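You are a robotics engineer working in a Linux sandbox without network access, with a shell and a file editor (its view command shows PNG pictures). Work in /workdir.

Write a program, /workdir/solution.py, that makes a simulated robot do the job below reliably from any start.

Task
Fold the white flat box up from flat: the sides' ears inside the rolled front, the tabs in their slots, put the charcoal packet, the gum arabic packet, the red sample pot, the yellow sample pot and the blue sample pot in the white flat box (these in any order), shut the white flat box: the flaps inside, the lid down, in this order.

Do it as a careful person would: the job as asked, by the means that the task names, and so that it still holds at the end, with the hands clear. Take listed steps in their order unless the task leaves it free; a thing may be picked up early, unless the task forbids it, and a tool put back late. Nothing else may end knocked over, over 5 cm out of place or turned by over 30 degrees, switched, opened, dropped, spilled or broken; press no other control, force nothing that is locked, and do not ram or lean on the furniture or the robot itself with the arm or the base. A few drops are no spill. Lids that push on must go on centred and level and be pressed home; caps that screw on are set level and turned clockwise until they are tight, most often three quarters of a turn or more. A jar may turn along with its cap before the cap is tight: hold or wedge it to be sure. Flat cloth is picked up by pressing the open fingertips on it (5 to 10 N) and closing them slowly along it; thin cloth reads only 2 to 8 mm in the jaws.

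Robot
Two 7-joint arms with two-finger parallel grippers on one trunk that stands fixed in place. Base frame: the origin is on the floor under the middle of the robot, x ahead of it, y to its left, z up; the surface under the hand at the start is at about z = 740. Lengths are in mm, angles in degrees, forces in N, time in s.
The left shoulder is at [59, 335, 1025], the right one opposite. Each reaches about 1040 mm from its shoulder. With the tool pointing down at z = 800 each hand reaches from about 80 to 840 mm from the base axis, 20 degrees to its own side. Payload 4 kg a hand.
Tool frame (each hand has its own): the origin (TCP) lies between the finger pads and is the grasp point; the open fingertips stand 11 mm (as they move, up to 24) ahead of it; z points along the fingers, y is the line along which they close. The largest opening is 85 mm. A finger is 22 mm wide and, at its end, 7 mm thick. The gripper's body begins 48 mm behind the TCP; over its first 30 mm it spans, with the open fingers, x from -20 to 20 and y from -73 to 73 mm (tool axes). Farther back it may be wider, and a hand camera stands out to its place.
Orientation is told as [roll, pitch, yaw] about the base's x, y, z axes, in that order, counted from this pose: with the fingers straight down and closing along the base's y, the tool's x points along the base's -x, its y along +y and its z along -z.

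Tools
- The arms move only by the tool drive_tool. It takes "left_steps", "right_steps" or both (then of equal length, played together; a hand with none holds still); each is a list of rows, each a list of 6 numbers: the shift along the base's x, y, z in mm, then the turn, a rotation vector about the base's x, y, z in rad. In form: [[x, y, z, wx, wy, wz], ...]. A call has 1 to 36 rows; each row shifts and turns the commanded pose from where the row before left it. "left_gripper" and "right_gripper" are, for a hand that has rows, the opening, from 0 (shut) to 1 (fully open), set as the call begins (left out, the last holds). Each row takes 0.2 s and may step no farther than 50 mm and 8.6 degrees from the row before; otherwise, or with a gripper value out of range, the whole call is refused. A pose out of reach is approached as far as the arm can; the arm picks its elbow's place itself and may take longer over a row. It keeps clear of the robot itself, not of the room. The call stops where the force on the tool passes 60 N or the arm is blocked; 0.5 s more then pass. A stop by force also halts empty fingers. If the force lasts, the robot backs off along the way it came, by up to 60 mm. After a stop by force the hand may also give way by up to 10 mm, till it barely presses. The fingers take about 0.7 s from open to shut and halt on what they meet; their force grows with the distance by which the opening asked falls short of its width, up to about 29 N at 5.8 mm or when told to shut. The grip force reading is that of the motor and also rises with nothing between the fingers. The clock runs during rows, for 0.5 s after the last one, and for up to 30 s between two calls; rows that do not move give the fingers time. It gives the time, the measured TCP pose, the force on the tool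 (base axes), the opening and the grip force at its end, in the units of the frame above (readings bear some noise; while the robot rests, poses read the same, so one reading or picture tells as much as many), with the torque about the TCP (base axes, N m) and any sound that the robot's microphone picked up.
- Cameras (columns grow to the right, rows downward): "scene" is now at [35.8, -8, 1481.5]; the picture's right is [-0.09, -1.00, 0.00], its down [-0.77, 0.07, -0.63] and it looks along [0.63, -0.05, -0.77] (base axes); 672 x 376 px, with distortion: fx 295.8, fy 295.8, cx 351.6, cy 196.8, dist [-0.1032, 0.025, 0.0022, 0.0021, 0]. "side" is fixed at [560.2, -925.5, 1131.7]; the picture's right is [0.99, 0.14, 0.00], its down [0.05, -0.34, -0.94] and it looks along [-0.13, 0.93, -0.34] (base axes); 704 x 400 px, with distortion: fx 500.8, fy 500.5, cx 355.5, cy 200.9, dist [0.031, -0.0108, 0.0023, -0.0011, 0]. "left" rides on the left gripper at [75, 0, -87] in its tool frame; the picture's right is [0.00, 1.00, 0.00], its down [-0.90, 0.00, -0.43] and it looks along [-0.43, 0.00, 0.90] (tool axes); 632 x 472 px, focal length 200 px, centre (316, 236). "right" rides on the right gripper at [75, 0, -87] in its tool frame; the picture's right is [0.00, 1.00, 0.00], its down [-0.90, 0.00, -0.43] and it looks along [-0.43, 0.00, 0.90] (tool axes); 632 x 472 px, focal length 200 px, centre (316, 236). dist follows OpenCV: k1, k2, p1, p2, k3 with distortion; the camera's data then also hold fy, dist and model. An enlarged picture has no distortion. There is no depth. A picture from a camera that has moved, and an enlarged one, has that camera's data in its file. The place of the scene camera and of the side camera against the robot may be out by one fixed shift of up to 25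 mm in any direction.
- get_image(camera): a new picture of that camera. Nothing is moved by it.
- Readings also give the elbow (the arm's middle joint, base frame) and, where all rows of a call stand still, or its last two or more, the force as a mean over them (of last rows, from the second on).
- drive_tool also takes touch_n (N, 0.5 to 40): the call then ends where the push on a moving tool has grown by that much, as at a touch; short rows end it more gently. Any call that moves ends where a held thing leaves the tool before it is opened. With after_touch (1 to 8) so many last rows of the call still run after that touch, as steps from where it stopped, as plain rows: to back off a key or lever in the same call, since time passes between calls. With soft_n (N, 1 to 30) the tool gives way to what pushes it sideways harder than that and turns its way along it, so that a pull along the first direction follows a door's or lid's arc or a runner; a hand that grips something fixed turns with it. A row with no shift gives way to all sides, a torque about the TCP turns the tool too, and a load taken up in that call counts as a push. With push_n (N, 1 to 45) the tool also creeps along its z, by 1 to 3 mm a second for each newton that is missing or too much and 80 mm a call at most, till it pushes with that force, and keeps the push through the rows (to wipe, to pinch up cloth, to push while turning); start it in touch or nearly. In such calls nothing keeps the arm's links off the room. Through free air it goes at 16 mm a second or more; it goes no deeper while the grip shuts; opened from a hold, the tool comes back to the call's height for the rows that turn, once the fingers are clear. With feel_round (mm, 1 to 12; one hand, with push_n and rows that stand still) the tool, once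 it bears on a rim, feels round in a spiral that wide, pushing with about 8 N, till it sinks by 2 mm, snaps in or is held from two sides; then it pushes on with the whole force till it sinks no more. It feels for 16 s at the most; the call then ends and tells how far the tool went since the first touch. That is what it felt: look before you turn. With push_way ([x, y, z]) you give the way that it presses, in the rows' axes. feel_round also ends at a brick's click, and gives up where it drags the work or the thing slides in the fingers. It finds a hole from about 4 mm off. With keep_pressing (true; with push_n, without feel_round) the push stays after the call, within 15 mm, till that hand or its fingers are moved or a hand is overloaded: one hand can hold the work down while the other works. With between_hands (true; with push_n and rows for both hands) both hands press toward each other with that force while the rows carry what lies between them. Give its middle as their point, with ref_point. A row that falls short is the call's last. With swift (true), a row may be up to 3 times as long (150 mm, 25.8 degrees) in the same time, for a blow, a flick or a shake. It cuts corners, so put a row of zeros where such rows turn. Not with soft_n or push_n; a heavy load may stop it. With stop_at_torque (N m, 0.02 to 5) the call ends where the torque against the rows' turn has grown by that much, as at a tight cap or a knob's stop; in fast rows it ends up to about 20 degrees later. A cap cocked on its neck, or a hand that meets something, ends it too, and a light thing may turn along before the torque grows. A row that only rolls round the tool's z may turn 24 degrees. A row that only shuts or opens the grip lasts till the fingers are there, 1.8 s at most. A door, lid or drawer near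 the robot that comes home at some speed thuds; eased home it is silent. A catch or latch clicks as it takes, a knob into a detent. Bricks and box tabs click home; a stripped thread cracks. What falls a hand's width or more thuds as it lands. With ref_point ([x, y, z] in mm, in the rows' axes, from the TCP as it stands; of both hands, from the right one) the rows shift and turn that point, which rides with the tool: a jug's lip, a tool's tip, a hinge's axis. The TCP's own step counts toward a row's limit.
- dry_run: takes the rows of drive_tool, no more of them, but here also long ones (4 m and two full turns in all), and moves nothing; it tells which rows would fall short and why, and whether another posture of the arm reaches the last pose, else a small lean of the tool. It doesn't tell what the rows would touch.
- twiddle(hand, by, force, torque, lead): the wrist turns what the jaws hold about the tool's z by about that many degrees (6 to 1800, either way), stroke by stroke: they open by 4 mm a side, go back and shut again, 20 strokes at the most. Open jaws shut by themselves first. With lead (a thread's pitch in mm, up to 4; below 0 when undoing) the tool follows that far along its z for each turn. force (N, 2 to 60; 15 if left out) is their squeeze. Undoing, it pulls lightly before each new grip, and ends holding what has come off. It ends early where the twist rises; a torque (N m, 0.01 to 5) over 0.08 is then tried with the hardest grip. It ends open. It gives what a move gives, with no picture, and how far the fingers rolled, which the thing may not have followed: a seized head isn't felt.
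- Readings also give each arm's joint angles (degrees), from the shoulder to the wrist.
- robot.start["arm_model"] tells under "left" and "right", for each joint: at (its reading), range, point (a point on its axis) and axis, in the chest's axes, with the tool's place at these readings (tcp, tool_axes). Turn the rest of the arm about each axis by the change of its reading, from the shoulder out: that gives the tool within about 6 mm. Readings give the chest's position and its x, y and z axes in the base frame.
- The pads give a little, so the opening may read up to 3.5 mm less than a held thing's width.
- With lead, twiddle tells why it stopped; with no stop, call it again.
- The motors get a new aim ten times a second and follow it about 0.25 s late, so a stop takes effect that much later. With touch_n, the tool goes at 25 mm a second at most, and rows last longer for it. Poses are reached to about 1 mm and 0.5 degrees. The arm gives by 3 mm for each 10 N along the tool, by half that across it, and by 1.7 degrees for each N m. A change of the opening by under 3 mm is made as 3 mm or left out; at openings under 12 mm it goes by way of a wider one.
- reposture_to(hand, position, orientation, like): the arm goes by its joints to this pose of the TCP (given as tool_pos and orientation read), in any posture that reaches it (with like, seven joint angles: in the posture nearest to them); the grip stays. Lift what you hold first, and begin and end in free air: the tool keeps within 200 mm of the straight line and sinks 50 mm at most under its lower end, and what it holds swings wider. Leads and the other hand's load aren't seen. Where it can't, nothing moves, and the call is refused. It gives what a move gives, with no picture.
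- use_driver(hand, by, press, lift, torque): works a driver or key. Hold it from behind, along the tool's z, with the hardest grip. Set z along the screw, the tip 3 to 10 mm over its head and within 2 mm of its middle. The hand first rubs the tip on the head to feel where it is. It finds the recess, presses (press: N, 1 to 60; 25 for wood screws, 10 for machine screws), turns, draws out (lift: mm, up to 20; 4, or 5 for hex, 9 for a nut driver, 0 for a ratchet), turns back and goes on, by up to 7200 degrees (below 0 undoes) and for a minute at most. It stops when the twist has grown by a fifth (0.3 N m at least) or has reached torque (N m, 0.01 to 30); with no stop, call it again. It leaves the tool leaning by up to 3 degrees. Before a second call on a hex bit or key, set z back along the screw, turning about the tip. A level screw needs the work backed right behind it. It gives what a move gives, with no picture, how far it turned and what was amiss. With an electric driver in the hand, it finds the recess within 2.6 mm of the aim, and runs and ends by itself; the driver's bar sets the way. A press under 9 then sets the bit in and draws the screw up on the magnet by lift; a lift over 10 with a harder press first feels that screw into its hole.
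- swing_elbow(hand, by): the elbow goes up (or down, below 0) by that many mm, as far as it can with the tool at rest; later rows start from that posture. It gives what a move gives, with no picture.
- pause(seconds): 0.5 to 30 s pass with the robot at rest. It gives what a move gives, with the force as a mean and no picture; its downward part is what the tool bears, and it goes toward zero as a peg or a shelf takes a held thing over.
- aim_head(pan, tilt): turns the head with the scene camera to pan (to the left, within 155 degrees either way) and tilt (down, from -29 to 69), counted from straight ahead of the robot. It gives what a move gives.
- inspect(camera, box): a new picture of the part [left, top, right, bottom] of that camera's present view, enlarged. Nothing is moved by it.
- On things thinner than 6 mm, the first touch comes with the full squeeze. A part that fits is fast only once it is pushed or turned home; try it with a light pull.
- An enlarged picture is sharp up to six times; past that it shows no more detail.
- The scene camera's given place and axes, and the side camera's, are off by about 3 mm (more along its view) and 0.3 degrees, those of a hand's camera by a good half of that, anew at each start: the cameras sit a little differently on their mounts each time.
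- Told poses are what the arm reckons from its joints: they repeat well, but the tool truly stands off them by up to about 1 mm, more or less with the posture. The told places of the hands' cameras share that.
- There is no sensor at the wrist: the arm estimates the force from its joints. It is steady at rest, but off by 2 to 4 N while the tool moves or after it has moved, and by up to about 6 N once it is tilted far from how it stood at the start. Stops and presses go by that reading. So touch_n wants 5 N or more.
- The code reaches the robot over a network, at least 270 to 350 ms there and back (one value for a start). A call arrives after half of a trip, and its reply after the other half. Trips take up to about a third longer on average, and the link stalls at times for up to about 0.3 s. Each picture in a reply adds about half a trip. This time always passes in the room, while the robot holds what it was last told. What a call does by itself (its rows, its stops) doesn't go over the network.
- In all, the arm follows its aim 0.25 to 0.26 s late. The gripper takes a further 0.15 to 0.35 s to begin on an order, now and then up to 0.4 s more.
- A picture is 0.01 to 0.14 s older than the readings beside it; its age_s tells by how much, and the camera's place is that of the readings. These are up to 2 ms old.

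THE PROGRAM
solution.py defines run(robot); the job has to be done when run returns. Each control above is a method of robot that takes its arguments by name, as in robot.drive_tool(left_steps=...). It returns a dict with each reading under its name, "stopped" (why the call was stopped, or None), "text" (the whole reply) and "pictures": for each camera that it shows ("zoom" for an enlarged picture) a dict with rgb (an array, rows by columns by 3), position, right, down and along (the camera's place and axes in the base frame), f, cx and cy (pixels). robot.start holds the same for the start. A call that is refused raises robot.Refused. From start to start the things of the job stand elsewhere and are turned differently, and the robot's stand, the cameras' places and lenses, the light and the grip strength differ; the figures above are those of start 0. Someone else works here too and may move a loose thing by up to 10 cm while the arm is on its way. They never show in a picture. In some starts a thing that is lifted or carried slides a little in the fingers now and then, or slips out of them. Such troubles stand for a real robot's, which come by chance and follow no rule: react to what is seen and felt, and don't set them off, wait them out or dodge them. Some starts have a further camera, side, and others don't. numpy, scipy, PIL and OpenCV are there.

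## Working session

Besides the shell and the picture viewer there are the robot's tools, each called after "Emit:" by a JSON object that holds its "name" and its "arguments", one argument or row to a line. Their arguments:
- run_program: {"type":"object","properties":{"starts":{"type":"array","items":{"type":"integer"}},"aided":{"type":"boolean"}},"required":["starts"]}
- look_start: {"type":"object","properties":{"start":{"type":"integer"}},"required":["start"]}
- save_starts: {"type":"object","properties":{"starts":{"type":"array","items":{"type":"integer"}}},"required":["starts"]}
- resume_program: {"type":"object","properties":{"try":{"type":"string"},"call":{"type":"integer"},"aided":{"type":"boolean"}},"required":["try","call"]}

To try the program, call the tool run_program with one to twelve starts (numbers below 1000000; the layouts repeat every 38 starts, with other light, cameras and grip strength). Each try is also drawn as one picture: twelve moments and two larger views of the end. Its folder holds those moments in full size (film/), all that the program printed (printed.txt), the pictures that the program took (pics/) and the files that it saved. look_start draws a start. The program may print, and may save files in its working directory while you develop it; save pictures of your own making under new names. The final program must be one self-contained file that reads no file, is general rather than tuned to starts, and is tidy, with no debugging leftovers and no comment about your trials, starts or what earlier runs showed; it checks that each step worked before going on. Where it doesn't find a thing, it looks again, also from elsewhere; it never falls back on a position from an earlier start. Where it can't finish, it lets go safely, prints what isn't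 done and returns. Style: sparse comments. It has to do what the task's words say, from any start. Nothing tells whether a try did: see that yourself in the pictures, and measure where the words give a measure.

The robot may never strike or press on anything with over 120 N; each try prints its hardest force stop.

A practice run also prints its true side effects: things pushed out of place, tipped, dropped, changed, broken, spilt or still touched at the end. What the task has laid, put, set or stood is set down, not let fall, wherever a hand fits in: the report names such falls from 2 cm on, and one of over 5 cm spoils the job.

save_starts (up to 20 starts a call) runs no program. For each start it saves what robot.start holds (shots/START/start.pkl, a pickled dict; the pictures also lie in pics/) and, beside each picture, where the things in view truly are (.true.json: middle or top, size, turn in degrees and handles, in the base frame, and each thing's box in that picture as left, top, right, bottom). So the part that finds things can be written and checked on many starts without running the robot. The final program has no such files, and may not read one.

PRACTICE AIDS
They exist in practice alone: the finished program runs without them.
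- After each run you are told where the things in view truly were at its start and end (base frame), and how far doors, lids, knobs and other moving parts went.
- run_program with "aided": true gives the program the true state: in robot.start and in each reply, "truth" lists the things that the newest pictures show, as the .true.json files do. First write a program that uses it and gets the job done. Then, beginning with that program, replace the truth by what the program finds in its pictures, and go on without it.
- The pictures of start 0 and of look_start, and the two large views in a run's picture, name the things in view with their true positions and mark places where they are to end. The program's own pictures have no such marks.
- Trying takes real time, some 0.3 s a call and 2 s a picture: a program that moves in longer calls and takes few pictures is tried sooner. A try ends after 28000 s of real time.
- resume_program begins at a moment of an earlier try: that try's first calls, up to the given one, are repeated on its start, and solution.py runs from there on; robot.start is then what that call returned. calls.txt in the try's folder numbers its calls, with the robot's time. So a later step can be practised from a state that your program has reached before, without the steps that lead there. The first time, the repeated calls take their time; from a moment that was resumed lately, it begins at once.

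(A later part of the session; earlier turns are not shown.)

Emit:
{"name": "run_program", "arguments": {
  "starts": [36,15],
  "aided": true
}}

```text
start 36: the program ran to its end; ended at 162 s after 73 calls; force stops 0; side effects: set box is still touched; picture: runs/032_start36/film.png
truly, at the start (base frame, mm): white flat box middle [551.0, 45.0, 741.0], turned 176.0 degrees; charcoal packet middle [614.0, -364.0, 757.0], turned -25.0 degrees; white flat box inside top [551.0, 43.0, 743.0], turned 176.0 degrees; gum arabic packet middle [569.0, -459.0, 758.0], turned -25.0 degrees; sample pot middle [644.0, 337.0, 763.0], turned -93.0 degrees; sample pot middle [565.0, 340.0, 763.0], turned -93.0 degrees; sample pot middle [485.0, 344.0, 763.0], turned -93.0 degrees; white flat box inner wall middle [563.0, 204.0, 741.0], turned to -0.0 degrees (shut 90.0, open 0.0); white flat box right front ear middle [445.0, 156.0, 741.0], turned to -0.0 degrees (shut 90.0, open 0.0); white flat box wall top middle [561.0, 176.0, 741.0], turned to -0.0 degrees (shut 90.0, open 0.0); white flat box front wall middle [559.0, 147.0, 741.0], turned to -0.0 degrees (shut 90.0, open 0.0); jar board middle [565.0, 340.0, 744.0], turned -93.0 degrees; white flat box right lid wing middle [433.0, -149.0, 741.0], turned to 0.0 degrees (shut 90.0, open 0.0); white flat box right back ear middle [430.0, -48.0, 741.0], turned to 0.0 degrees (shut 90.0, open 0.0); white flat box lid middle [537.0, -154.0, 741.0], turned to 0.0 degrees (shut 90.0, open 0.0); white flat box back wall middle [544.0, -57.0, 741.0], turned to -0.0 degrees (shut 90.0, open 0.0)
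truly, at the end (base frame, mm): white flat box middle [550.0, 44.0, 741.0], turned 175.0 degrees; charcoal packet middle [614.0, -364.0, 757.0], turned -25.0 degrees; white flat box inside top [550.0, 42.0, 743.0], turned 175.0 degrees; gum arabic packet middle [569.0, -459.0, 758.0], turned -25.0 degrees; sample pot middle [644.0, 337.0, 763.0], turned -93.0 degrees; sample pot middle [565.0, 340.0, 763.0], turned -93.0 degrees; sample pot middle [485.0, 344.0, 763.0], turned -93.0 degrees; white flat box inner wall middle [557.0, 126.0, 800.0], turned to 32.4 degrees (shut 90.0, open 0.0); white flat box back wall middle [541.0, -58.0, 741.0], turned to 0.3 degrees (shut 90.0, open 0.0); white flat box wall top middle [559.0, 150.0, 785.0], turned to 65.8 degrees (shut 90.0, open 0.0); white flat box front wall middle [558.0, 136.0, 762.0], turned to 51.8 degrees (shut 90.0, open 0.0); white flat box right front ear middle [493.0, 124.0, 771.0], turned to 85.4 degrees (shut 90.0, open 0.0); white flat box right side middle [458.0, 52.0, 767.0], turned to 81.6 degrees (shut 90.0, open 0.0); white flat box left front ear middle [619.0, 112.0, 770.0], turned to 87.2 degrees (shut 90.0, open 0.0); white flat box left side middle [642.0, 36.0, 767.0], turned to 83.1 degrees (shut 90.0, open 0.0); white flat box right back ear middle [434.0, -44.0, 764.0], turned to -33.0 degrees (shut 90.0, open 0.0)
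truly, parts that move: white flat box inner wall turns from 90 (shut) to 0 (open) degrees: -0 at the start, -0.2 to 61.2 on the way, 32.4 at the end; white flat box right front ear turns from 90 (shut) to 0 (open) degrees: -0 at the start, -48.3 to 159 on the way, 85.4 at the end; white flat box wall top turns from 90 (shut) to 0 (open) degrees: -0 at the start, -0 to 127.7 on the way, 65.8 at the end; white flat box front wall turns from 90 (shut) to 0 (open) degrees: -0 at the start, -0.1 to 91.3 on the way, 51.8 at the end; white flat box right lid wing turns from 90 (shut) to 0 (open) degrees: 0 at the start, 0 to 0 on the way, -0 at the end; white flat box right back ear turns from 90 (shut) to 0 (open) degrees: 0 at the start, -48.2 to 0.2 on the way, -33 at the end; white flat box lid turns from 90 (shut) to 0 (open) degrees: 0 at the start, -0.6 to 0 on the way, -0.6 at the end; white flat box back wall turns from 90 (shut) to 0 (open) degrees: -0 at the start, -0.4 to 0.6 on the way, 0.3 at the end
=-73
ear t 63.1 l: e(-0 1 0) F(0 0 -0) w33.6 |  (555 44 741) -5 0 Nbe=-33 Fbe=-36 Nside=82 Fside=82 Ffe=154
pinch t 64.7 l: e(-0 1 1) F(1 1 2) w20.0 |  (555 44 741) -5 0 Nbe=-33 Fbe=-36 Nside=82 Fside=89 Ffe=159
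ear t 74.9 l: e(-1 -0 1) F(1 0 0) w33.6 |  (554 45 741) -5 0 Nfe=153 Nbe=-34 Fbe=-36 Nside=82 Fside=83
pinch t 76.3 l: e(-1 0 1) F(-2 0 1) w20.0 |  (554 45 741) -5 0 Nfe=159 Nbe=-34 Fbe=-36 Nside=89 Fside=83
first (554 45 741) -5 0 Nfe=85 Nbe=-33 Fbe=-36 Nside=81 Fside=83
pry off 0.6 f 9 rad 1.2 t 102.5 l: e(0 0 0) F(2 9 5) w49.1 |  (550 44 742) -5 0 inner=16 Nfe=82 top=29 Nside=84 Fside=83 Ffe=87
fold t 108.3 l: e(1 2 1) F(1 4 2) w48.0 |  (550 44 742) -5 0 inner=14 Nfe=82 top=73 Nbe=-33 Nside=83 Fside=83 Ffe=95
st2 t 122.5 l: e(2 1 4) F(2 3 8) w48.4 |  (549 43 741) -5 0 inner=10 Nfe=82 top=128 Nbe=-33 Nside=82 Fside=83 Ffe=87
released (549 43 741) -5 0 inner=4 Nfe=82 top=65 front=1 Nbe=-33 Fbe=-36 Nside=82 Fside=83
pinch t 130.6 l: e(-0 -1 0) F(1 -2 1) w2.8 |  (550 44 741) -5 0 inner=6 Nfe=82 top=79 Nbe=-33 Nside=82 Fside=83 Ffe=87
lifted t 133.0 l: e(0 -0 -2) F(-0 -3 -6) w2.8 |  (550 44 742) -5 0 inner=4 Nfe=82 top=60 front=40 Nbe=-33 Nside=82 Fside=83 Ffe=87
rest (550 44 741) -5 0 inner=4 Nfe=82 top=65 front=18 Nbe=-33 Nside=82 Fside=83 Ffe=87
45 t 140.3 l: e(0 1 -1) F(1 3 2) w85.3 |  (550 44 741) -5 0 inner=4 Nfe=82 top=65 front=47 Nbe=-33 Nside=82 Fside=83 Ffe=87
88 t 141.9 l: e(1 2 2) F(4 6 5) w85.3 |  (550 44 741) -5 0 inner=3 Nfe=98 top=61 front=89 Nbe=-33 Nside=82 Fside=83 Ffe=96
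w42 l48 t 144.3 l: e(1 0 -0) F(4 4 1) w42.0 |  (550 44 741) -5 0 inner=3 Nfe=100 top=58 front=91 Nbe=-33 Nside=82 Fside=83 Ffe=99
w38 l25 t 146.5 l: e(1 1 5) F(2 5 8) w38.8 |  (550 44 741) -5 0 inner=17 Nfe=100 top=63 front=91 Nbe=-33 Nside=84 Fside=84 Ffe=100
   (left tool)
w32 l8 t 150.1 l: e(1 1 3) F(1 3 6) w31.6 |  (550 44 741) -5 0 inner=14 Nfe=95 top=97 front=91 Nbe=-33 Nside=91 Fside=91 Ffe=95
   (left tool)
w26 l0 t 153.5 l: e(2 2 5) F(-1 3 8) w27.2 |  (550 44 741) -5 0 inner=33 Nfe=93 top=99 front=91 Nbe=-33 Nside=92 Fside=92 Ffe=93
w17 l0 t 154.8 l: e(2 2 5) F(-1 2 9) w18.3 |  (550 44 741) -5 0 inner=57 Nfe=92 top=99 front=90 Nbe=-33 Nside=92 Fside=92 Ffe=92
shut t 156.7 l: e(2 0 5) F(1 1 8) w17.6 |  (550 44 741) -5 0 inner=61 Nfe=90 top=98 front=89 Nbe=-33 Nside=91 Fside=91 Ffe=90
state (550 44 741) -5 0 inner=32 Nfe=85 top=66 front=52 Nbe=-33 Nside=82 Fside=83 Ffe=87
  j (50 50 50 84 -40 66 12) (3 54 -28 96 -17 21 84) elb (272 86 1294) (399 -320 1274)

start 15: the program ran to its end; ended at 163 s after 72 calls; force stops 0; side effects: set box is still touched; picture: runs/032_start15/film.png
truly, at the start (base frame, mm): white flat box middle [550.0, -16.0, 741.0], turned -179.0 degrees; charcoal packet middle [603.0, -403.0, 757.0], turned -92.0 degrees; white flat box inside top [550.0, -18.0, 743.0], turned -179.0 degrees; gum arabic packet middle [498.0, -399.0, 758.0], turned -92.0 degrees; sample pot middle [634.0, 295.0, 763.0], turned -90.0 degrees; sample pot middle [554.0, 295.0, 763.0], turned -90.0 degrees; sample pot middle [474.0, 294.0, 763.0], turned -90.0 degrees; white flat box inner wall middle [547.0, 144.0, 741.0], turned to -0.0 degrees (shut 90.0, open 0.0); jar board middle [554.0, 295.0, 744.0], turned -90.0 degrees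; white flat box wall top middle [547.0, 115.0, 741.0], turned to -0.0 degrees (shut 90.0, open 0.0); white flat box front wall middle [548.0, 86.0, 741.0], turned to -0.0 degrees (shut 90.0, open 0.0); white flat box right front ear middle [433.0, 85.0, 741.0], turned to -0.0 degrees (shut 90.0, open 0.0); white flat box left front ear middle [662.0, 89.0, 741.0], turned to -0.0 degrees (shut 90.0, open 0.0); white flat box right back ear middle [437.0, -120.0, 741.0], turned to 0.0 degrees (shut 90.0, open 0.0); white flat box right lid wing middle [449.0, -220.0, 741.0], turned to 0.0 degrees (shut 90.0, open 0.0); white flat box right side middle [435.0, -18.0, 741.0], turned to 0.0 degrees (shut 90.0, open 0.0)
truly, at the end (base frame, mm): white flat box middle [544.0, -17.0, 741.0], turned -178.0 degrees; charcoal packet middle [603.0, -403.0, 757.0], turned -92.0 degrees; white flat box inside top [544.0, -19.0, 743.0], turned -178.0 degrees; gum arabic packet middle [498.0, -399.0, 758.0], turned -92.0 degrees; sample pot middle [634.0, 295.0, 763.0], turned -90.0 degrees; sample pot middle [554.0, 295.0, 763.0], turned -90.0 degrees; sample pot middle [474.0, 294.0, 763.0], turned -90.0 degrees; white flat box inner wall middle [541.0, 67.0, 801.0], turned to 33.0 degrees (shut 90.0, open 0.0); white flat box back wall middle [547.0, -119.0, 741.0], turned to 0.3 degrees (shut 90.0, open 0.0); white flat box wall top middle [540.0, 89.0, 785.0], turned to 63.9 degrees (shut 90.0, open 0.0); white flat box front wall middle [541.0, 75.0, 762.0], turned to 51.7 degrees (shut 90.0, open 0.0); white flat box right side middle [453.0, -20.0, 767.0], turned to 85.0 degrees (shut 90.0, open 0.0); white flat box right front ear middle [479.0, 55.0, 769.0], turned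 to 87.2 degrees (shut 90.0, open 0.0); white flat box left front ear middle [605.0, 59.0, 771.0], turned to 87.3 degrees (shut 90.0, open 0.0); white flat box left side middle [636.0, -14.0, 767.0], turned to 82.5 degrees (shut 90.0, open 0.0); white flat box right back ear middle [439.0, -117.0, 765.0], turned to -36.7 degrees (shut 90.0, open 0.0)
truly, parts that move: white flat box inner wall turns from 90 (shut) to 0 (open) degrees: -0 at the start, -1.2 to 64.5 on the way, 33 at the end; white flat box wall top turns from 90 (shut) to 0 (open) degrees: -0 at the start, -0 to 125.2 on the way, 63.9 at the end; white flat box front wall turns from 90 (shut) to 0 (open) degrees: -0 at the start, -0.1 to 90.7 on the way, 51.7 at the end; white flat box right front ear turns from 90 (shut) to 0 (open) degrees: -0 at the start, -76.1 to 159.4 on the way, 87.2 at the end; white flat box left front ear turns from 90 (shut) to 0 (open) degrees: -0 at the start, -68.7 to 159.8 on the way, 87.3 at the end; white flat box right back ear turns from 90 (shut) to 0 (open) degrees: 0 at the start, -76 to 0.2 on the way, -36.7 at the end; white flat box right lid wing turns from 90 (shut) to 0 (open) degrees: 0 at the start, 0 to 0 on the way, 0 at the end; white flat box right side turns from 90 (shut) to 0 (open) degrees: 0 at the start, 0 to 160.4 on the way, 85 at the end
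) F(-1 -0 -0) w34.6 |  (549 -15 741) 2 0 Ffe=153 Nbe=-37 Nside=84 Fbe=-35 Fside=82
pinch t 66.0 l: e(1 -1 1) F(1 0 0) w19.9 |  (549 -15 741) 2 0 Ffe=160 Nbe=-37 Nside=84 Fbe=-35 Fside=89
ear t 77.1 l: e(0 -0 0) F(-0 -1 0) w33.6 |  (548 -15 741) 2 0 Nfe=153 Nbe=-37 Nside=82 Fbe=-35 Fside=82
pinch t 78.5 l: e(0 -1 1) F(-3 -1 0) w19.9 |  (548 -15 741) 2 0 Nfe=159 Nbe=-37 Nside=89 Fbe=-35 Fside=82
first (548 -15 741) 2 0 Nfe=87 Nbe=-37 Nside=85 Fbe=-35 Fside=82
pry off 0.8 f 9 rad 1.1 t 103.8 l: e(0 0 0) F(0 10 4) w49.3 |  (544 -17 742) 2 0 inner=15 top=30 Nfe=85 Ffe=87 Nside=87 Fside=82
fold t 109.8 l: e(-0 4 -0) F(-1 4 2) w48.3 |  (544 -17 742) 2 0 inner=12 top=72 Nfe=85 Ffe=92 Nbe=-37 Nside=86 Fside=82
st2 t 124.2 l: e(1 2 4) F(-1 3 8) w48.3 |  (543 -17 741) 2 0 inner=8 top=125 Nfe=85 Ffe=87 Nbe=-37 Nside=85 Fside=82
released (543 -17 741) 2 0 inner=2 top=63 front=1 Nfe=85 Nbe=-37 Nside=85 Fbe=-35 Fside=82
pinch t 132.6 l: e(-0 -1 -1) F(-0 -2 1) w2.8 |  (544 -17 741) 2 0 inner=5 top=80 Nfe=85 Ffe=87 Nbe=-37 Nside=85 Fside=82
lifted t 135.2 l: e(-1 0 -4) F(0 -3 -6) w2.8 |  (543 -17 741) 2 0 inner=4 top=63 front=38 Nfe=85 Ffe=87 Nbe=-37 Nside=85 Fside=82
rest (543 -17 741) 2 0 inner=2 top=63 front=16 Nfe=85 Ffe=87 Nbe=-37 Nside=85 Fside=82
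45 t 142.3 l: e(-1 1 -1) F(2 2 -4) w85.0 |  (543 -17 741) 2 0 inner=2 top=63 front=46 Nfe=85 Ffe=87 Nbe=-37 Nside=85 Fside=82
88 t 144.0 l: e(-0 2 0) F(-0 4 2) w85.0 |  (544 -17 741) 2 0 inner=1 top=61 front=88 Nfe=93 Ffe=94 Nbe=-37 Nside=84 Fside=82
w42 l48 t 146.3 l: e(-1 1 -1) F(-0 0 -1) w42.3 |  (544 -17 741) 2 0 inner=1 top=60 front=90 Nfe=95 Ffe=97 Nbe=-37 Nside=84 Fside=83
w38 l25 t 148.7 l: e(-0 1 0) F(-1 3 2) w36.8 |  (544 -17 741) 2 0 inner=7 top=80 front=91 Nfe=98 Ffe=98 Nbe=-37 Nside=88 Fside=88
   (left tool)
w32 l8 t 152.1 l: e(-1 0 2) F(-3 3 4) w33.2 |  (544 -17 741) 2 0 inner=12 top=98 front=91 Nfe=92 Ffe=93 Nbe=-37 Nside=90 Fside=91
   !! hands within 5
w26 l0 t 154.6 l: e(0 2 7) F(-6 5 14) w25.2 |  (544 -17 741) 2 0 inner=34 top=99 front=91 Nfe=92 Ffe=92 Nbe=-37 Nside=90 Fside=91
w17 l0 t 156.4 l: e(1 2 6) F(-5 5 13) w17.1 |  (544 -17 741) 2 0 inner=60 top=97 front=90 Nfe=90 Ffe=91 Nbe=-37 Nside=90 Fside=91
shut t 158.3 l: e(1 -0 1) F(-2 -1 2) w18.5 |  (544 -17 741) 2 0 inner=64 top=96 front=89 Nfe=90 Ffe=90 Nbe=-37 Nside=90 Fside=91
state (544 -17 741) 2 0 inner=33 top=64 front=52 Nfe=87 Ffe=87 Nbe=-37 Nside=85 Fside=82
  j (58 53 56 81 -45 70 1) (-6 55 -31 96 -11 28 91) elb (246 47 1274) (400 -375 1269)
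```

```bash
cd /workdir; ls; ls dev runs; cat dev/lib.py
```

```text
dev
geo.py
m0.png
m1.png
pics
runs
shots
solution.py
start0
t.png
dev:
e1.py
e10.py
e11.py
e12.py
e13.py
e14.py
e15.py
e16.py
e17.py
e18.py
e19.py
e2.py
e3.py
e4.py
e5.py
e6.py
e7.py
e8.py
e9.py
lib.py
mk.sh
mock.py
mont.py
u.py

runs:
003_start0
004_start0
005_start0
006_start0
007_start0
008_start0
009_start0
010_start2
011_start2
012_start2
013_start2
014_start2
015_start15
015_start2
016_start15
017_start15
017_start2
017_start36
018_start36
019_start36
020_start36
021_start36
022_start36
023_start36
024_start15
024_start2
024_start36
025_start15
025_start36
026_start36
027_start36
028_start36
029_start36
030_start15
030_start36
031_start36
032_start15
032_start36
import numpy as np, json, re
from scipy.spatial.transform import Rotation as Rot
R0=np.diag([-1.,1,-1])
def rpy(o): return Rot.from_euler('xyz',o,degrees=True).as_matrix()@R0
def to_rpy(R): return Rot.from_matrix(R@R0.T).as_euler('xyz',degrees=True)
def rx(a): return Rot.from_euler('x',a,degrees=True).as_matrix()
def ry(a): return Rot.from_euler('y',a,degrees=True).as_matrix()
def rz(a): return Rot.from_euler('z',a,degrees=True).as_matrix()
def V(*a): return np.array(a,float)
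def f0(v): return '('+' '.join('%.0f'%x for x in v)+')'
def f1(v): return np.round(np.array(v,float),1).tolist()
SHORT=lambda k:k.replace('right ','N').replace('left ','F').replace('front ear','fe').replace('back ear','be').replace('lid wing','wing').replace(' wall','').replace('wall ','').replace('lid flap','flap')
BALLS=np.array([(0,0,8,16),(0,0,-20,22)]+[(0,y,z,20) for y in (-48,-24,0,24,48) for z in (-50,-75)]+[(0,0,z,46) for z in range(-120,-330,-35)]+[(80,0,-98,27),(45,0,-110,20)],float)
def gap(a,b):
    A=a[0]+BALLS[:,:3]@a[1].T; B=b[0]+BALLS[:,:3]@b[1].T
    return (np.linalg.norm(A[:,None]-B,axis=2)-BALLS[:,3]-BALLS[:,3:]).min()
def delta(a,b): return np.r_[b[0]-a[0],Rot.from_matrix(b[1]@a[1].T).as_rotvec()]
class Bot:
    def __init__(s,robot):
        s.r=robot; s.last=robot.start; s.pose={}; s.T={}; s.cams={}; s.calls=0
        if 'left_tool_pos' not in s.last: s.last=robot.pause(seconds=0.5)
        s.take(s.last); s.sync('left'); s.sync('right')
    def take(s,r):
        if 'left_tool_pos' in r: s.last=r
        for t in r.get('truth') or []:
            s.T[t['name'].replace('white flat box ','')]=t
        s.fresh=[t['name'].replace('white flat box ','') for t in r.get('truth') or []]
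        return r
    def cam(s,c):
        if c not in s.cams: s.cams[c]={k:np.array(v) for k,v in (s.r.start.get('pictures',{}).get(c) or s.take(s.r.get_image(camera=c))['pictures'][c]).items()}
        return s.cams[c]
    def meas(s,h): return np.array(s.last[h+'_tool_pos'],float),rpy(s.last[h+'_orientation'])
    def sync(s,h): s.pose[h]=s.meas(h)
    def go(s,left=None,right=None,step=30,turn=8,lg=None,rg=None,wait=0,**kw):
        ways={h:[s.pose[h]]+(w if isinstance(w,list) else [w]) for h,w in (('left',left),('right',right)) if w is not None}
        path={h:[] for h in ways}
        for i in range(1,max(map(len,ways.values()))):
            legs={h:(w[min(i-1,len(w)-1)],w[min(i,len(w)-1)]) for h,w in ways.items()}
            d={h:delta(*l) for h,l in legs.items()}
            n=max(int(np.ceil(max(np.linalg.norm(v[:3])/step,np.degrees(np.linalg.norm(v[3:]))/turn,1)-1e-6)) for v in d.values())
            for h,((p,R),_) in legs.items():
                path[h]+=[(p+d[h][:3]*k/n,Rot.from_rotvec(d[h][3:]*k/n).as_matrix()@R) for k in range(1,n+1)]
        for h in path: path[h]+=path[h][-1:]*wait
        N=len(next(iter(path.values())))
        worst=min(gap(*[path[h][i] if h in path else s.pose[h] for h in ('left','right')]) for i in range(N))
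        if worst<5: print('   !! hands within %.0f'%worst)
        if worst<-15: raise SystemExit
        if lg is not None: kw['left_gripper']=lg
        if rg is not None: kw['right_gripper']=rg
        a=0
        while a<N:
            for h in path:
                P=[s.pose[h]]+path[h][a:a+36]
                kw[h+'_steps']=[np.round(delta(u,v),5).tolist() for u,v in zip(P,P[1:])]
                s.pose[h]=P[-1]
            r=s.take(s.r.drive_tool(**kw)); s.calls+=1
            for l in r['text'].split('\n'):
                if any(k in l for k in ('reach','clear','sound','hear','click')): print('   !',l[:170])
            for h in path:
                if r['stopped'] or 'push_n' in kw or np.linalg.norm(s.meas(h)[0]-s.pose[h][0])>14: s.sync(h)
            if not r['stopped']: a+=36
            elif 'left the tool' in r['stopped']: a+=int(re.search(r'row (\d+)',r['stopped']).group(1))-1; print('   (left tool)')
            else: print('   stopped:',r['stopped'][:90]); raise SystemExit
        return r
    def box(s):
        b=s.T['white flat box']; return V(b['centre'][0],b['centre'][1],740),b['yaw']-180
    def say(s,tag,hs=('left','right')):
        L=s.last
        print(tag,'t',L['clock'],*[f"{h[0]}: e{f0(s.meas(h)[0]-s.pose[h][0])} F{f0(L[h+'_contact_force'])} w{L[h+'_grip_width']}" for h in hs],end=' | '); s.angles()
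    def angles(s,tag='',look=None):
        if look: s.take(s.r.get_image(camera=look))
        b=s.T['white flat box']
        print(tag,f0(b['centre']),'%.0f'%(b['yaw']%360-180),b['tilt'],' '.join('%s=%.0f'%(SHORT(k),t['now']) for k,t in s.T.items() if 'now' in t and k in s.fresh and abs(t['now'])>0.9))
def tip(p,R,ahead=23.8,off=(0,0)):
    return np.array(p,float)-R@V(off[0],off[1],ahead),R
sind=lambda a:np.sin(np.radians(a))
cosd=lambda a:np.cos(np.radians(a))
class Frame:
    def __init__(s,o,yaw): s.o=np.array(o,float); s.yaw=yaw; s.B=rz(yaw)
    def p(s,x,y,z): return s.o+s.B@V(x,y,z)
    def at(s,x,y,z,M=np.eye(3),w=0,side=0):
        R=s.B@M@R0
        return s.p(x,y,z)-R@V(0,side*w/2,ahead(w)),R
    def of(s,pose,w=0,side=0):
        p,R=pose
        return s.B.T@(p+R@V(0,side*w/2,ahead(w))-s.o)
def ahead(w): return np.sqrt(57.15**2-(w/2-5.6)**2)-33.2
def zoom(b,cam,P,half):
    c=b.cam(cam); d=np.array(P)-c['position']; z=d@c['along']
    u=c['cx']+c['f']*(d@c['right'])/z; v=c['cy']+c['f']*(d@c['down'])/z; h=c['f']*half/z
    H,Wd=c['rgb'].shape[:2]
    return b.take(b.r.inspect(camera=cam,box=[int(max(0,u-h)),int(max(0,v-h*H/Wd)),int(min(Wd,u+h)),int(min(H,v+h*H/Wd))]))


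UP=V(0,0,1)
def spin(b,h,deg):
    p,R=b.pose[h]; n=int(np.ceil(abs(deg)/22)); ax=-R[:,2]
    w=ax*np.radians(deg)/n
    b.take(b.r.drive_tool(**{h+'_steps':[[0,0,0,*w]]*n}))
    b.pose[h]=(p,Rot.from_rotvec(w*n).as_matrix()@R)

SH={'left':V(59,335,740),'right':V(59,-335,740)}
def hold(b,h,F,x,y,M,n=36):
    z=3+10*abs((M@V(1,0,0))[2])
    b.go(**{h:[F.at(x,y,85,M),F.at(x,y,z+4,M)],h[0]+'g':0}); b.sync(h)
    out=F.p(x,y,0)-SH[h]; out/=np.linalg.norm(out)
    p,R=F.at(x,y,z-n*.42,M)
    b.go(**{h:(p-out*n*.2,R)},step=6)
    brace(b,h,V(0,0,0),n)
def brace(b,h,d,n=36):
    p,R=b.pose[h]
    b.go(**{h:(p+d,R)},wait=2,push_n=n,push_way=[0,0,-1],keep_pressing=True)
def unhold(b,h,up=90):
    p,R=b.pose[h]; b.go(**{h:[(p+UP*25,R),(p+UP*(up+15),R)]}); b.sync(h)
def lean(n,deg): return Rot.from_rotvec(np.cross(UP,n)*np.radians(deg)).as_matrix()
def rest(b):
    b.take(b.r.get_image(camera='scene')); b.angles('state')
    print('  j',f0(b.last['left_joint angles']),f0(b.last['right_joint angles']),'elb',f0(b.last['left_elbow']),f0(b.last['right_elbow']))
def loaded(h,pose,f):
    p,R=pose; out=(p-SH[h])*V(1,1,0); out/=np.linalg.norm(out)
    return p-UP*f*.5-out*f*.2,R
def pry(b,h,F,H,n,L,yaw,force=14,w=60,top=.64,lam=5.5):
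    H=V(*H,0); n=V(*n,0); M=lean(n,lam)@rz(yaw)
    side=np.sign((M@R0)[:,1]@n)
    at=lambda r,z:F.at(*(H+n*r+UP*z),M,w,side)
    way=(-F.B@n).tolist()
    b.go(**{h:at(L+10,85),h[0]+'g':w/85})
    for attempt in range(3):
        b.go(**{h:at(L+9,8)}); b.sync(h)
        b.go(**{h:at(L+6,-1.5)},step=5)
        b.go(**{h:at(L-7,-1.5)},step=4.5,wait=2,push_n=force,push_way=way)
        p,R=b.pose[h]
        off=(F.of(b.pose[h],w,side)-H)@n-L
        b.go(**{h:[(p+F.B@(-n*(L-np.sqrt(L*L-k*k))+UP*(k+2)),R) for k in np.arange(0,L*top,2.2)]},push_n=force,push_way=way)
        f=np.array(b.last[h+'_contact_force'])@F.B@n
        q=F.of(b.pose[h],w,side)-H
        b.say('pry off %.1f f %.0f rad %.1f'%(off,f,np.hypot(q@n-off,q[2])-L),[h])
        p,R=b.pose[h]
        b.go(**{h:at(L+10,q[2])},step=12); b.sync(h)
        if f>5: return off
        force+=2
    raise SystemExit
def fold(b,h,F,H,n,L,yaw,to=138,force=14,r=38,w=85,top=.64,press=0):
    off=pry(b,h,F,H,n,L,yaw,force,w,top)
    n=V(*n,0); H=V(*H,0)+n*off; M=lean(n,5.5)@rz(yaw)
    side=np.sign((M@R0)[:,1]@n)
    at=lambda r,z,w=w:F.at(*(H+n*r+UP*z),M,w,side)
    way=[at(L+8,2),at(L-5,2)]+[at(L*cosd(a)-7,L*sind(a)-5) for a in (15,25,35,45)]
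    way+=[at(L*cosd(60)-5,L*sind(60)-10),at(L*cosd(75)-3,r)]
    arc=lambda a:at(r*cosd(a)+1.4*sind(a)-3*sind(a),1.4+r*sind(a)-1.4*cosd(a)+2.5*cosd(a))
    way+=[arc(a) for a in np.linspace(90,to,int((to-90)/15)+2)]
    if press: way+=[loaded(h,arc(a),f) for a,f in ((145,15),(155,20),(161,press))]
    b.go(**{h:way},step=10,wait=2)
    b.say('fold',[h])
    b.go(**{h:[arc(a) for a in np.arange(to+(15 if press else -20),85,-25)]+[at(6 if press else 24,r+8),at(8 if press else 30,L+35)]},step=20)
def ear(b,h,F,sx,sy,M,to=150,z=27,hinge=100,start=140):
    A=(M@R0)[:2,:2]*V(11,np.interp(0,[0,1],[14,14]))
    def at(a,gap=0,z=z):
        d=V(-sx*sind(a),sy*cosd(a)); n=V(sx*cosd(a),sy*sind(a))
        q=V(sx*np.interp(a,[45,100],[89,hinge]),sy*73.2)+38*d+(np.abs(n@A).sum()+1.4+gap)*n
        return F.at(*q,z,M)
    b.go(**{h:[F.at(sx*start,sy*111,90,M),F.at(sx*start,sy*111,z,M)],h[0]+'g':0})
    b.go(**{h:[at(a) for a in list(range(0,91,15))+list(np.linspace(90,to,int((to-90)/15)+2)[1:])]},step=20); b.say('ear',[h])
    back=.56*to-20; b.go(**{h:[at(a,2) for a in np.arange(to-25,back+5,-25)]+[at(back,6),at(back,6,85)]},step=25)

HR=rx(30)@rz(-90)
def stage2(b,F):
    M=rz(180); r=40
    arc=lambda a,d=0:F.at(0,128.5+r*cosd(a)+(8+d)*sind(a),2.5+r*sind(a)-1.4*cosd(a),M)
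    b.go(left=[F.at(0,190,90,M),F.at(0,200,26,M)],lg=0)
    b.go(left=[F.at(0,165,28,M)]+[arc(a) for a in (80,100,120,140,155,168)],step=14,wait=1); b.say('st2',['left'])
    b.go(left=[arc(140,3),arc(110,3),arc(75,5),F.at(0,160,80,M)],step=20); b.angles('released')
def tuck(b,h,F,sx,sy,M,wend=20,z=22):
    side=-np.sign((M@R0)[0,1]*sx)
    at=lambda x,y,z=z,w=34:F.at(sx*x,sy*y,z,M,w,side)
    def arc(a,z=z):
        d=V(-sind(a),cosd(a)); n=V(cosd(a),sind(a))
        c=V(89,73.2)+36*d+(8*abs(n[0])+11*abs(n[1])+1.4)*n
        return at(c[0]+8,c[1],z)
    b.go(**{h:[arc(-70,85),arc(-70)],h[0]+'g':34/85})
    b.go(**{h:[arc(a) for a in range(-50,71,20)]+[at(68,40)]},step=16); b.say('ear',[h])
    b.go(**{h:at(91-wend,40,z,wend),h[0]+'g':wend/85},wait=2); b.say('pinch',[h])
    b.go(**{h:[at(90-wend,60,z,wend),at(89-wend,100,z,wend),at(89-wend,100,85,wend)]},step=20)
def first(b,press=27):
    F=Frame(*b.box()); M=rz(-90)
    b.go(left=F.at(-100,150,150,rz(100)),right=F.at(0,-48,120,HR),lg=1,rg=0)
    spin(b,'left',170)
    hold(b,'right',F,0,-48,HR)
    brace(b,'right',F.B@V(-5,0,0))
    fold(b,'left',F,(-89,28),(-1,0),51.3,-90,w=60,to=132,press=press)
    F=Frame(*b.box())
    brace(b,'right',F.B@V(10,0,0))
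    fold(b,'left',F,(89,28),(1,0),51.3,-90,w=60,to=132,press=press)
    brace(b,'right',F.B@V(-5,0,0))
    F=Frame(*b.box())
    tuck(b,'left',F,1,1,M)
    tuck(b,'left',F,-1,1,M)
    unhold(b,'right',80)
def second(b):
    F=Frame(*b.box()); b.angles('first')
    b.go(left=F.at(70,220,100,rz(180)),lg=48/85)
    hold(b,'right',F,-12,100,HR)
    n=V(0,1,0)
    fold(b,'left',F,(70,129),(0,1),54,180,to=90,w=48,force=12,top=.72)
    unhold(b,'right',80)
    F=Frame(*b.box())
    hold(b,'right',F,0,-36,HR)
    arc=lambda a,l,r=40,d=0:F.at(0,128.5+r*cosd(a)+(8+d)*sind(a),2.5+r*sind(a)-1.4*cosd(a),lean(n,l)@rz(180))
    b.go(left=[F.at(0,205,50,lean(n,20)@rz(180)),F.at(0,190,24,lean(n,20)@rz(180))])
    b.go(left=[F.at(0,165,28,lean(n,20)@rz(180))]+[arc(a,l) for a,l in ((80,20),(100,20),(120,16),(140,12),(155,10),(168,10))],step=14,wait=1); b.say('st2',['left'])
    b.go(left=[arc(140,10,d=3),arc(110,10,d=3),arc(75,10,d=5),F.at(0,160,80,lean(n,10)@rz(180))],step=20); b.angles('released')
def third(b):
    F=Frame(*b.box())
    h='left'; L=52.5; n=V(0,1,0)
    def at(y,z,lam,w=85,side=-1): return F.at(0,y,z,lean(n,lam)@rz(180),w,side)
    b.go(left=at(136,75,4,50,0),lg=50/85,wait=1)
    b.go(left=at(131.5,30,4,50,0))
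    b.go(left=at(131.5,27,4,0,0),lg=0,wait=3); b.say('pinch',[h])
    way=[]
    for a in (10,20,30,42):
        lam=4-a*.45; c=V(76.5+L*cosd(a),L*sind(a))
        way.append(at(c[0]+2.5+27*sind(lam),c[1]+27*cosd(lam),lam,0,0))
    b.go(left=way,step=8); b.say('lifted',[h])
    b.go(left=[b.pose[h],at(128,52,8,85,0)],lg=1,step=8); b.angles('rest')
    b.go(left=[at(148,25,25),at(140,6,25),at(124,6,25)]+[at(76.5+L*cosd(a)-8,L*sind(a)-6,l) for a,l in ((20,25),(33,30),(45,38))],step=12); b.say('45',[h])
    arc=lambda a,r,l,w=85:at(76.5+r*cosd(a)-1*sind(a),1.4+r*sind(a)-1.4*cosd(a),l,w)
    b.go(left=[arc(60,43,45),arc(76,41,52),arc(88,38,52)],step=10); b.say('88',[h])
    zoom(b,'side',F.p(0,80,30),130)
    for f,r,l,w in ((88,38,48,42),(88,38,25,38),(88,34,8,32),(89,28,0,26),(90,24,0,17)):
        b.go(left=arc(f,r,l,w),lg=w/85,step=6,turn=4,wait=1); b.say('w%d l%d'%(w,l),[h])
        if l in (8,): zoom(b,'side',F.p(0,80,30),130)
        if np.linalg.norm(b.last['left_contact_force'])>35: return
    r=b.go(left=arc(91,24,0,10),lg=0,wait=4); b.say('shut',[h])
    zoom(b,'side',F.p(0,80,30),130)
    b.go(left=b.pose[h],lg=.4,wait=3)
    b.go(left=at(73,90,0,34,0)); rest(b)
```

```bash
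cd /workdir; cat dev/e18.py; echo ------; cat dev/e19.py; echo ------; cat dev/mock.py; echo -----; cat dev/u.py; echo ----; cat dev/mont.py; tail -30 runs/032_start36/calls.txt
```

```text
def run(robot):
    b=Bot(robot)
    first(b); second(b); third(b)
------
def run(robot):
    b=Bot(robot)
    rest(b)
    F=Frame(*b.box())
    h='left'; n=V(0,1,0)
    for k in range(5):
        p,R=b.pose[h]
        r=b.go(left=(p-UP*7,R),step=3.5,wait=1); b.say('down z%.0f'%F.of(b.meas(h),12)[2],[h])
        if np.linalg.norm(b.last['left_contact_force'])>45: break
    print(r['text'][-300:])
    zoom(b,'side',F.p(0,80,30),130)
    p,R=b.pose[h]
    b.go(left=(p+UP*10,R),lg=.4,wait=3)
    b.go(left=(p+UP*90,R)); rest(b)
    zoom(b,'side',F.p(0,80,30),130)
------
import sys,pickle,json,glob,numpy as np,importlib.util
from scipy.spatial.transform import Rotation as Rot
R0=np.diag([-1.,1,-1])
class Mock:
    class Refused(Exception): pass
    def __init__(s,n):
        s.start=pickle.load(open(f'/workdir/shots/{n}/start.pkl','rb'))
        s.truth=[t for f in glob.glob(f'/workdir/shots/{n}/pics/*.true.json') for t in json.load(open(f))['things']]
        s.start['truth']=s.truth; s.st={k:v for k,v in s.start.items()}; s.st['stopped']=None; s.st['text']=''
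    def out(s): return dict(s.st)
    def drive_tool(s,**k):
        n=0
        for h in ('left','right'):
            rows=k.get(h+'_steps')
            if not rows: continue
            n=len(rows); assert n<=36
            p=np.array(s.st[h+'_tool_pos'],float); R=Rot.from_euler('xyz',s.st[h+'_orientation'],degrees=True)
            for r in rows:
                assert np.linalg.norm(r[:3])<=50.01
                p=p+r[:3]; R=Rot.from_rotvec(r[3:])*R
            s.st[h+'_tool_pos']=p.tolist(); s.st[h+'_orientation']=R.as_euler('xyz',degrees=True).tolist()
            if h+'_gripper' in k: assert 0<=k[h+'_gripper']<=1; s.st[h+'_grip_width']=round(85*k[h+'_gripper'],1)
            s.st[h+'_contact_force']=(-np.array(k['push_way'])*k['push_n']).tolist() if 'push_n' in k else [0,0,0]
        s.st['clock']=round(s.st['clock']+.2*n+.9,1)
        return s.out()
    def reposture_to(s,hand,position,orientation,like=None):
        s.st[hand+'_tool_pos']=list(position); s.st[hand+'_orientation']=list(orientation); return s.out()
    def pause(s,**k): return s.out()
    def aim_head(s,**k): return s.out()
    def get_image(s,**k): return s.out()
    def inspect(s,**k): return s.out()
spec=importlib.util.spec_from_file_location('sol','/workdir/solution.py'); m=importlib.util.module_from_spec(spec); spec.loader.exec_module(m)
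m.run(Mock(int(sys.argv[1])))
-----
import json,numpy as np,cv2
from PIL import Image
def load(p):
    p=p.replace('.png','')
    c=json.load(open(p+'.json'))
    for k in ('position','right','down','along','dist'):
        if k in c: c[k]=np.array(c[k],float)
    c['rgb']=np.array(Image.open(p+'.png').convert('RGB'))
    return c
def project(c,P):
    d=np.asarray(P,float)-c['position']
    z=d@c['along']; x=d@c['right']/z; y=d@c['down']/z
    if c.get('dist') is not None:
        k1,k2,p1,p2,k3=c['dist'][:5]; r=x*x+y*y; g=1+k1*r+k2*r*r+k3*r**3
        x,y=x*g+2*p1*x*y+p2*(r+2*x*x), y*g+p1*(r+2*y*y)+2*p2*x*y
    return np.stack([c['cx']+c['f']*x,c['cy']+c.get('fy',c['f'])*y],-1)
def rect(c,o,yaw,z,xr,yr,s):
    X,Y=np.meshgrid(np.arange(xr[1],xr[0],-1/s),np.arange(yr[1],yr[0],-1/s),indexing='ij')
    a=np.radians(yaw)
    P=np.stack([o[0]+X*np.cos(a)-Y*np.sin(a),o[1]+X*np.sin(a)+Y*np.cos(a),np.full_like(X,z)],-1)
    uv=(project(c,P)-0.5).astype(np.float32)
    return cv2.remap(c['rgb'],uv[...,0],uv[...,1],cv2.INTER_CUBIC)
----
import sys,glob
from PIL import Image, ImageDraw
def mont(files,cols=2,w=672,out='/workdir/t.png'):
    ims=[Image.open(f).convert('RGB') for f in files]
    ims=[i.resize((w,int(i.height*w/i.width)),Image.LANCZOS) for i in ims]
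    h=max(i.height for i in ims); rows=(len(ims)+cols-1)//cols
    M=Image.new('RGB',(w*min(cols,len(ims)),h*rows))
    for k,(i,f) in enumerate(zip(ims,files)):
        ImageDraw.Draw(i).text((3,3),f.split('/')[-1],fill=(255,255,0)); M.paste(i,((k%cols)*w,(k//cols)*h))
    M.save(out)
if __name__=='__main__':
    run=sys.argv[1]; cols=int(sys.argv[2]) if len(sys.argv)>2 else 2; w=int(sys.argv[3]) if len(sys.argv)>3 else 600
    d=sorted(glob.glob('/workdir/runs/*'))[-1] if run=='last' else sorted(glob.glob(f'/workdir/runs/{run}*'))[-1]
    fs=[f for f in sorted(glob.glob(d+'/pics/*.png')) if '/000_' not in f]
    if len(sys.argv)>4: fs=eval('fs['+sys.argv[4]+']') if ':' in sys.argv[4] else [fs[int(i)] for i in sys.argv[4].split(',')]
    print(d,len(fs)); mont(fs,cols,w)
44 108.3 s drive_tool
45 110.2 s drive_tool
46 111.8 s drive_tool
47 114.2 s drive_tool
48 115.8 s drive_tool
49 117.3 s drive_tool
50 119.3 s drive_tool
51 122.5 s drive_tool
52 125.2 s drive_tool
53 126.9 s drive_tool
54 128.2 s drive_tool
55 130.6 s drive_tool
56 133.0 s drive_tool
57 137.1 s drive_tool
58 140.3 s drive_tool
59 141.9 s drive_tool
60 142.3 s inspect
61 144.3 s drive_tool
62 146.5 s drive_tool
63 149.0 s drive_tool
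64 150.1 s drive_tool
65 150.4 s inspect
66 152.5 s drive_tool
67 153.5 s drive_tool
68 154.8 s drive_tool
69 156.7 s drive_tool
70 156.9 s inspect
71 160.0 s drive_tool
72 161.4 s drive_tool
73 161.7 s get_image
```

```bash
cd /workdir; tail -22 runs/032_start36/printed.txt; python3 dev/mont.py 032_start36 2 700
```

```text
ear t 74.9 l: e(-1 -0 1) F(1 0 0) w33.6 |  (554 45 741) -5 0 Nfe=153 Nbe=-34 Fbe=-36 Nside=82 Fside=83
pinch t 76.3 l: e(-1 0 1) F(-2 0 1) w20.0 |  (554 45 741) -5 0 Nfe=159 Nbe=-34 Fbe=-36 Nside=89 Fside=83
first (554 45 741) -5 0 Nfe=85 Nbe=-33 Fbe=-36 Nside=81 Fside=83
pry off 0.6 f 9 rad 1.2 t 102.5 l: e(0 0 0) F(2 9 5) w49.1 |  (550 44 742) -5 0 inner=16 Nfe=82 top=29 Nside=84 Fside=83 Ffe=87
fold t 108.3 l: e(1 2 1) F(1 4 2) w48.0 |  (550 44 742) -5 0 inner=14 Nfe=82 top=73 Nbe=-33 Nside=83 Fside=83 Ffe=95
st2 t 122.5 l: e(2 1 4) F(2 3 8) w48.4 |  (549 43 741) -5 0 inner=10 Nfe=82 top=128 Nbe=-33 Nside=82 Fside=83 Ffe=87
released (549 43 741) -5 0 inner=4 Nfe=82 top=65 front=1 Nbe=-33 Fbe=-36 Nside=82 Fside=83
pinch t 130.6 l: e(-0 -1 0) F(1 -2 1) w2.8 |  (550 44 741) -5 0 inner=6 Nfe=82 top=79 Nbe=-33 Nside=82 Fside=83 Ffe=87
lifted t 133.0 l: e(0 -0 -2) F(-0 -3 -6) w2.8 |  (550 44 742) -5 0 inner=4 Nfe=82 top=60 front=40 Nbe=-33 Nside=82 Fside=83 Ffe=87
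rest (550 44 741) -5 0 inner=4 Nfe=82 top=65 front=18 Nbe=-33 Nside=82 Fside=83 Ffe=87
45 t 140.3 l: e(0 1 -1) F(1 3 2) w85.3 |  (550 44 741) -5 0 inner=4 Nfe=82 top=65 front=47 Nbe=-33 Nside=82 Fside=83 Ffe=87
88 t 141.9 l: e(1 2 2) F(4 6 5) w85.3 |  (550 44 741) -5 0 inner=3 Nfe=98 top=61 front=89 Nbe=-33 Nside=82 Fside=83 Ffe=96
w42 l48 t 144.3 l: e(1 0 -0) F(4 4 1) w42.0 |  (550 44 741) -5 0 inner=3 Nfe=100 top=58 front=91 Nbe=-33 Nside=82 Fside=83 Ffe=99
w38 l25 t 146.5 l: e(1 1 5) F(2 5 8) w38.8 |  (550 44 741) -5 0 inner=17 Nfe=100 top=63 front=91 Nbe=-33 Nside=84 Fside=84 Ffe=100
   (left tool)
w32 l8 t 150.1 l: e(1 1 3) F(1 3 6) w31.6 |  (550 44 741) -5 0 inner=14 Nfe=95 top=97 front=91 Nbe=-33 Nside=91 Fside=91 Ffe=95
   (left tool)
w26 l0 t 153.5 l: e(2 2 5) F(-1 3 8) w27.2 |  (550 44 741) -5 0 inner=33 Nfe=93 top=99 front=91 Nbe=-33 Nside=92 Fside=92 Ffe=93
w17 l0 t 154.8 l: e(2 2 5) F(-1 2 9) w18.3 |  (550 44 741) -5 0 inner=57 Nfe=92 top=99 front=90 Nbe=-33 Nside=92 Fside=92 Ffe=92
shut t 156.7 l: e(2 0 5) F(1 1 8) w17.6 |  (550 44 741) -5 0 inner=61 Nfe=90 top=98 front=89 Nbe=-33 Nside=91 Fside=91 Ffe=90
state (550 44 741) -5 0 inner=32 Nfe=85 top=66 front=52 Nbe=-33 Nside=82 Fside=83 Ffe=87
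  j (50 50 50 84 -40 66 12) (3 54 -28 96 -17 21 84) elb (272 86 1294) (399 -320 1274)
/workdir/runs/032_start36 4
```

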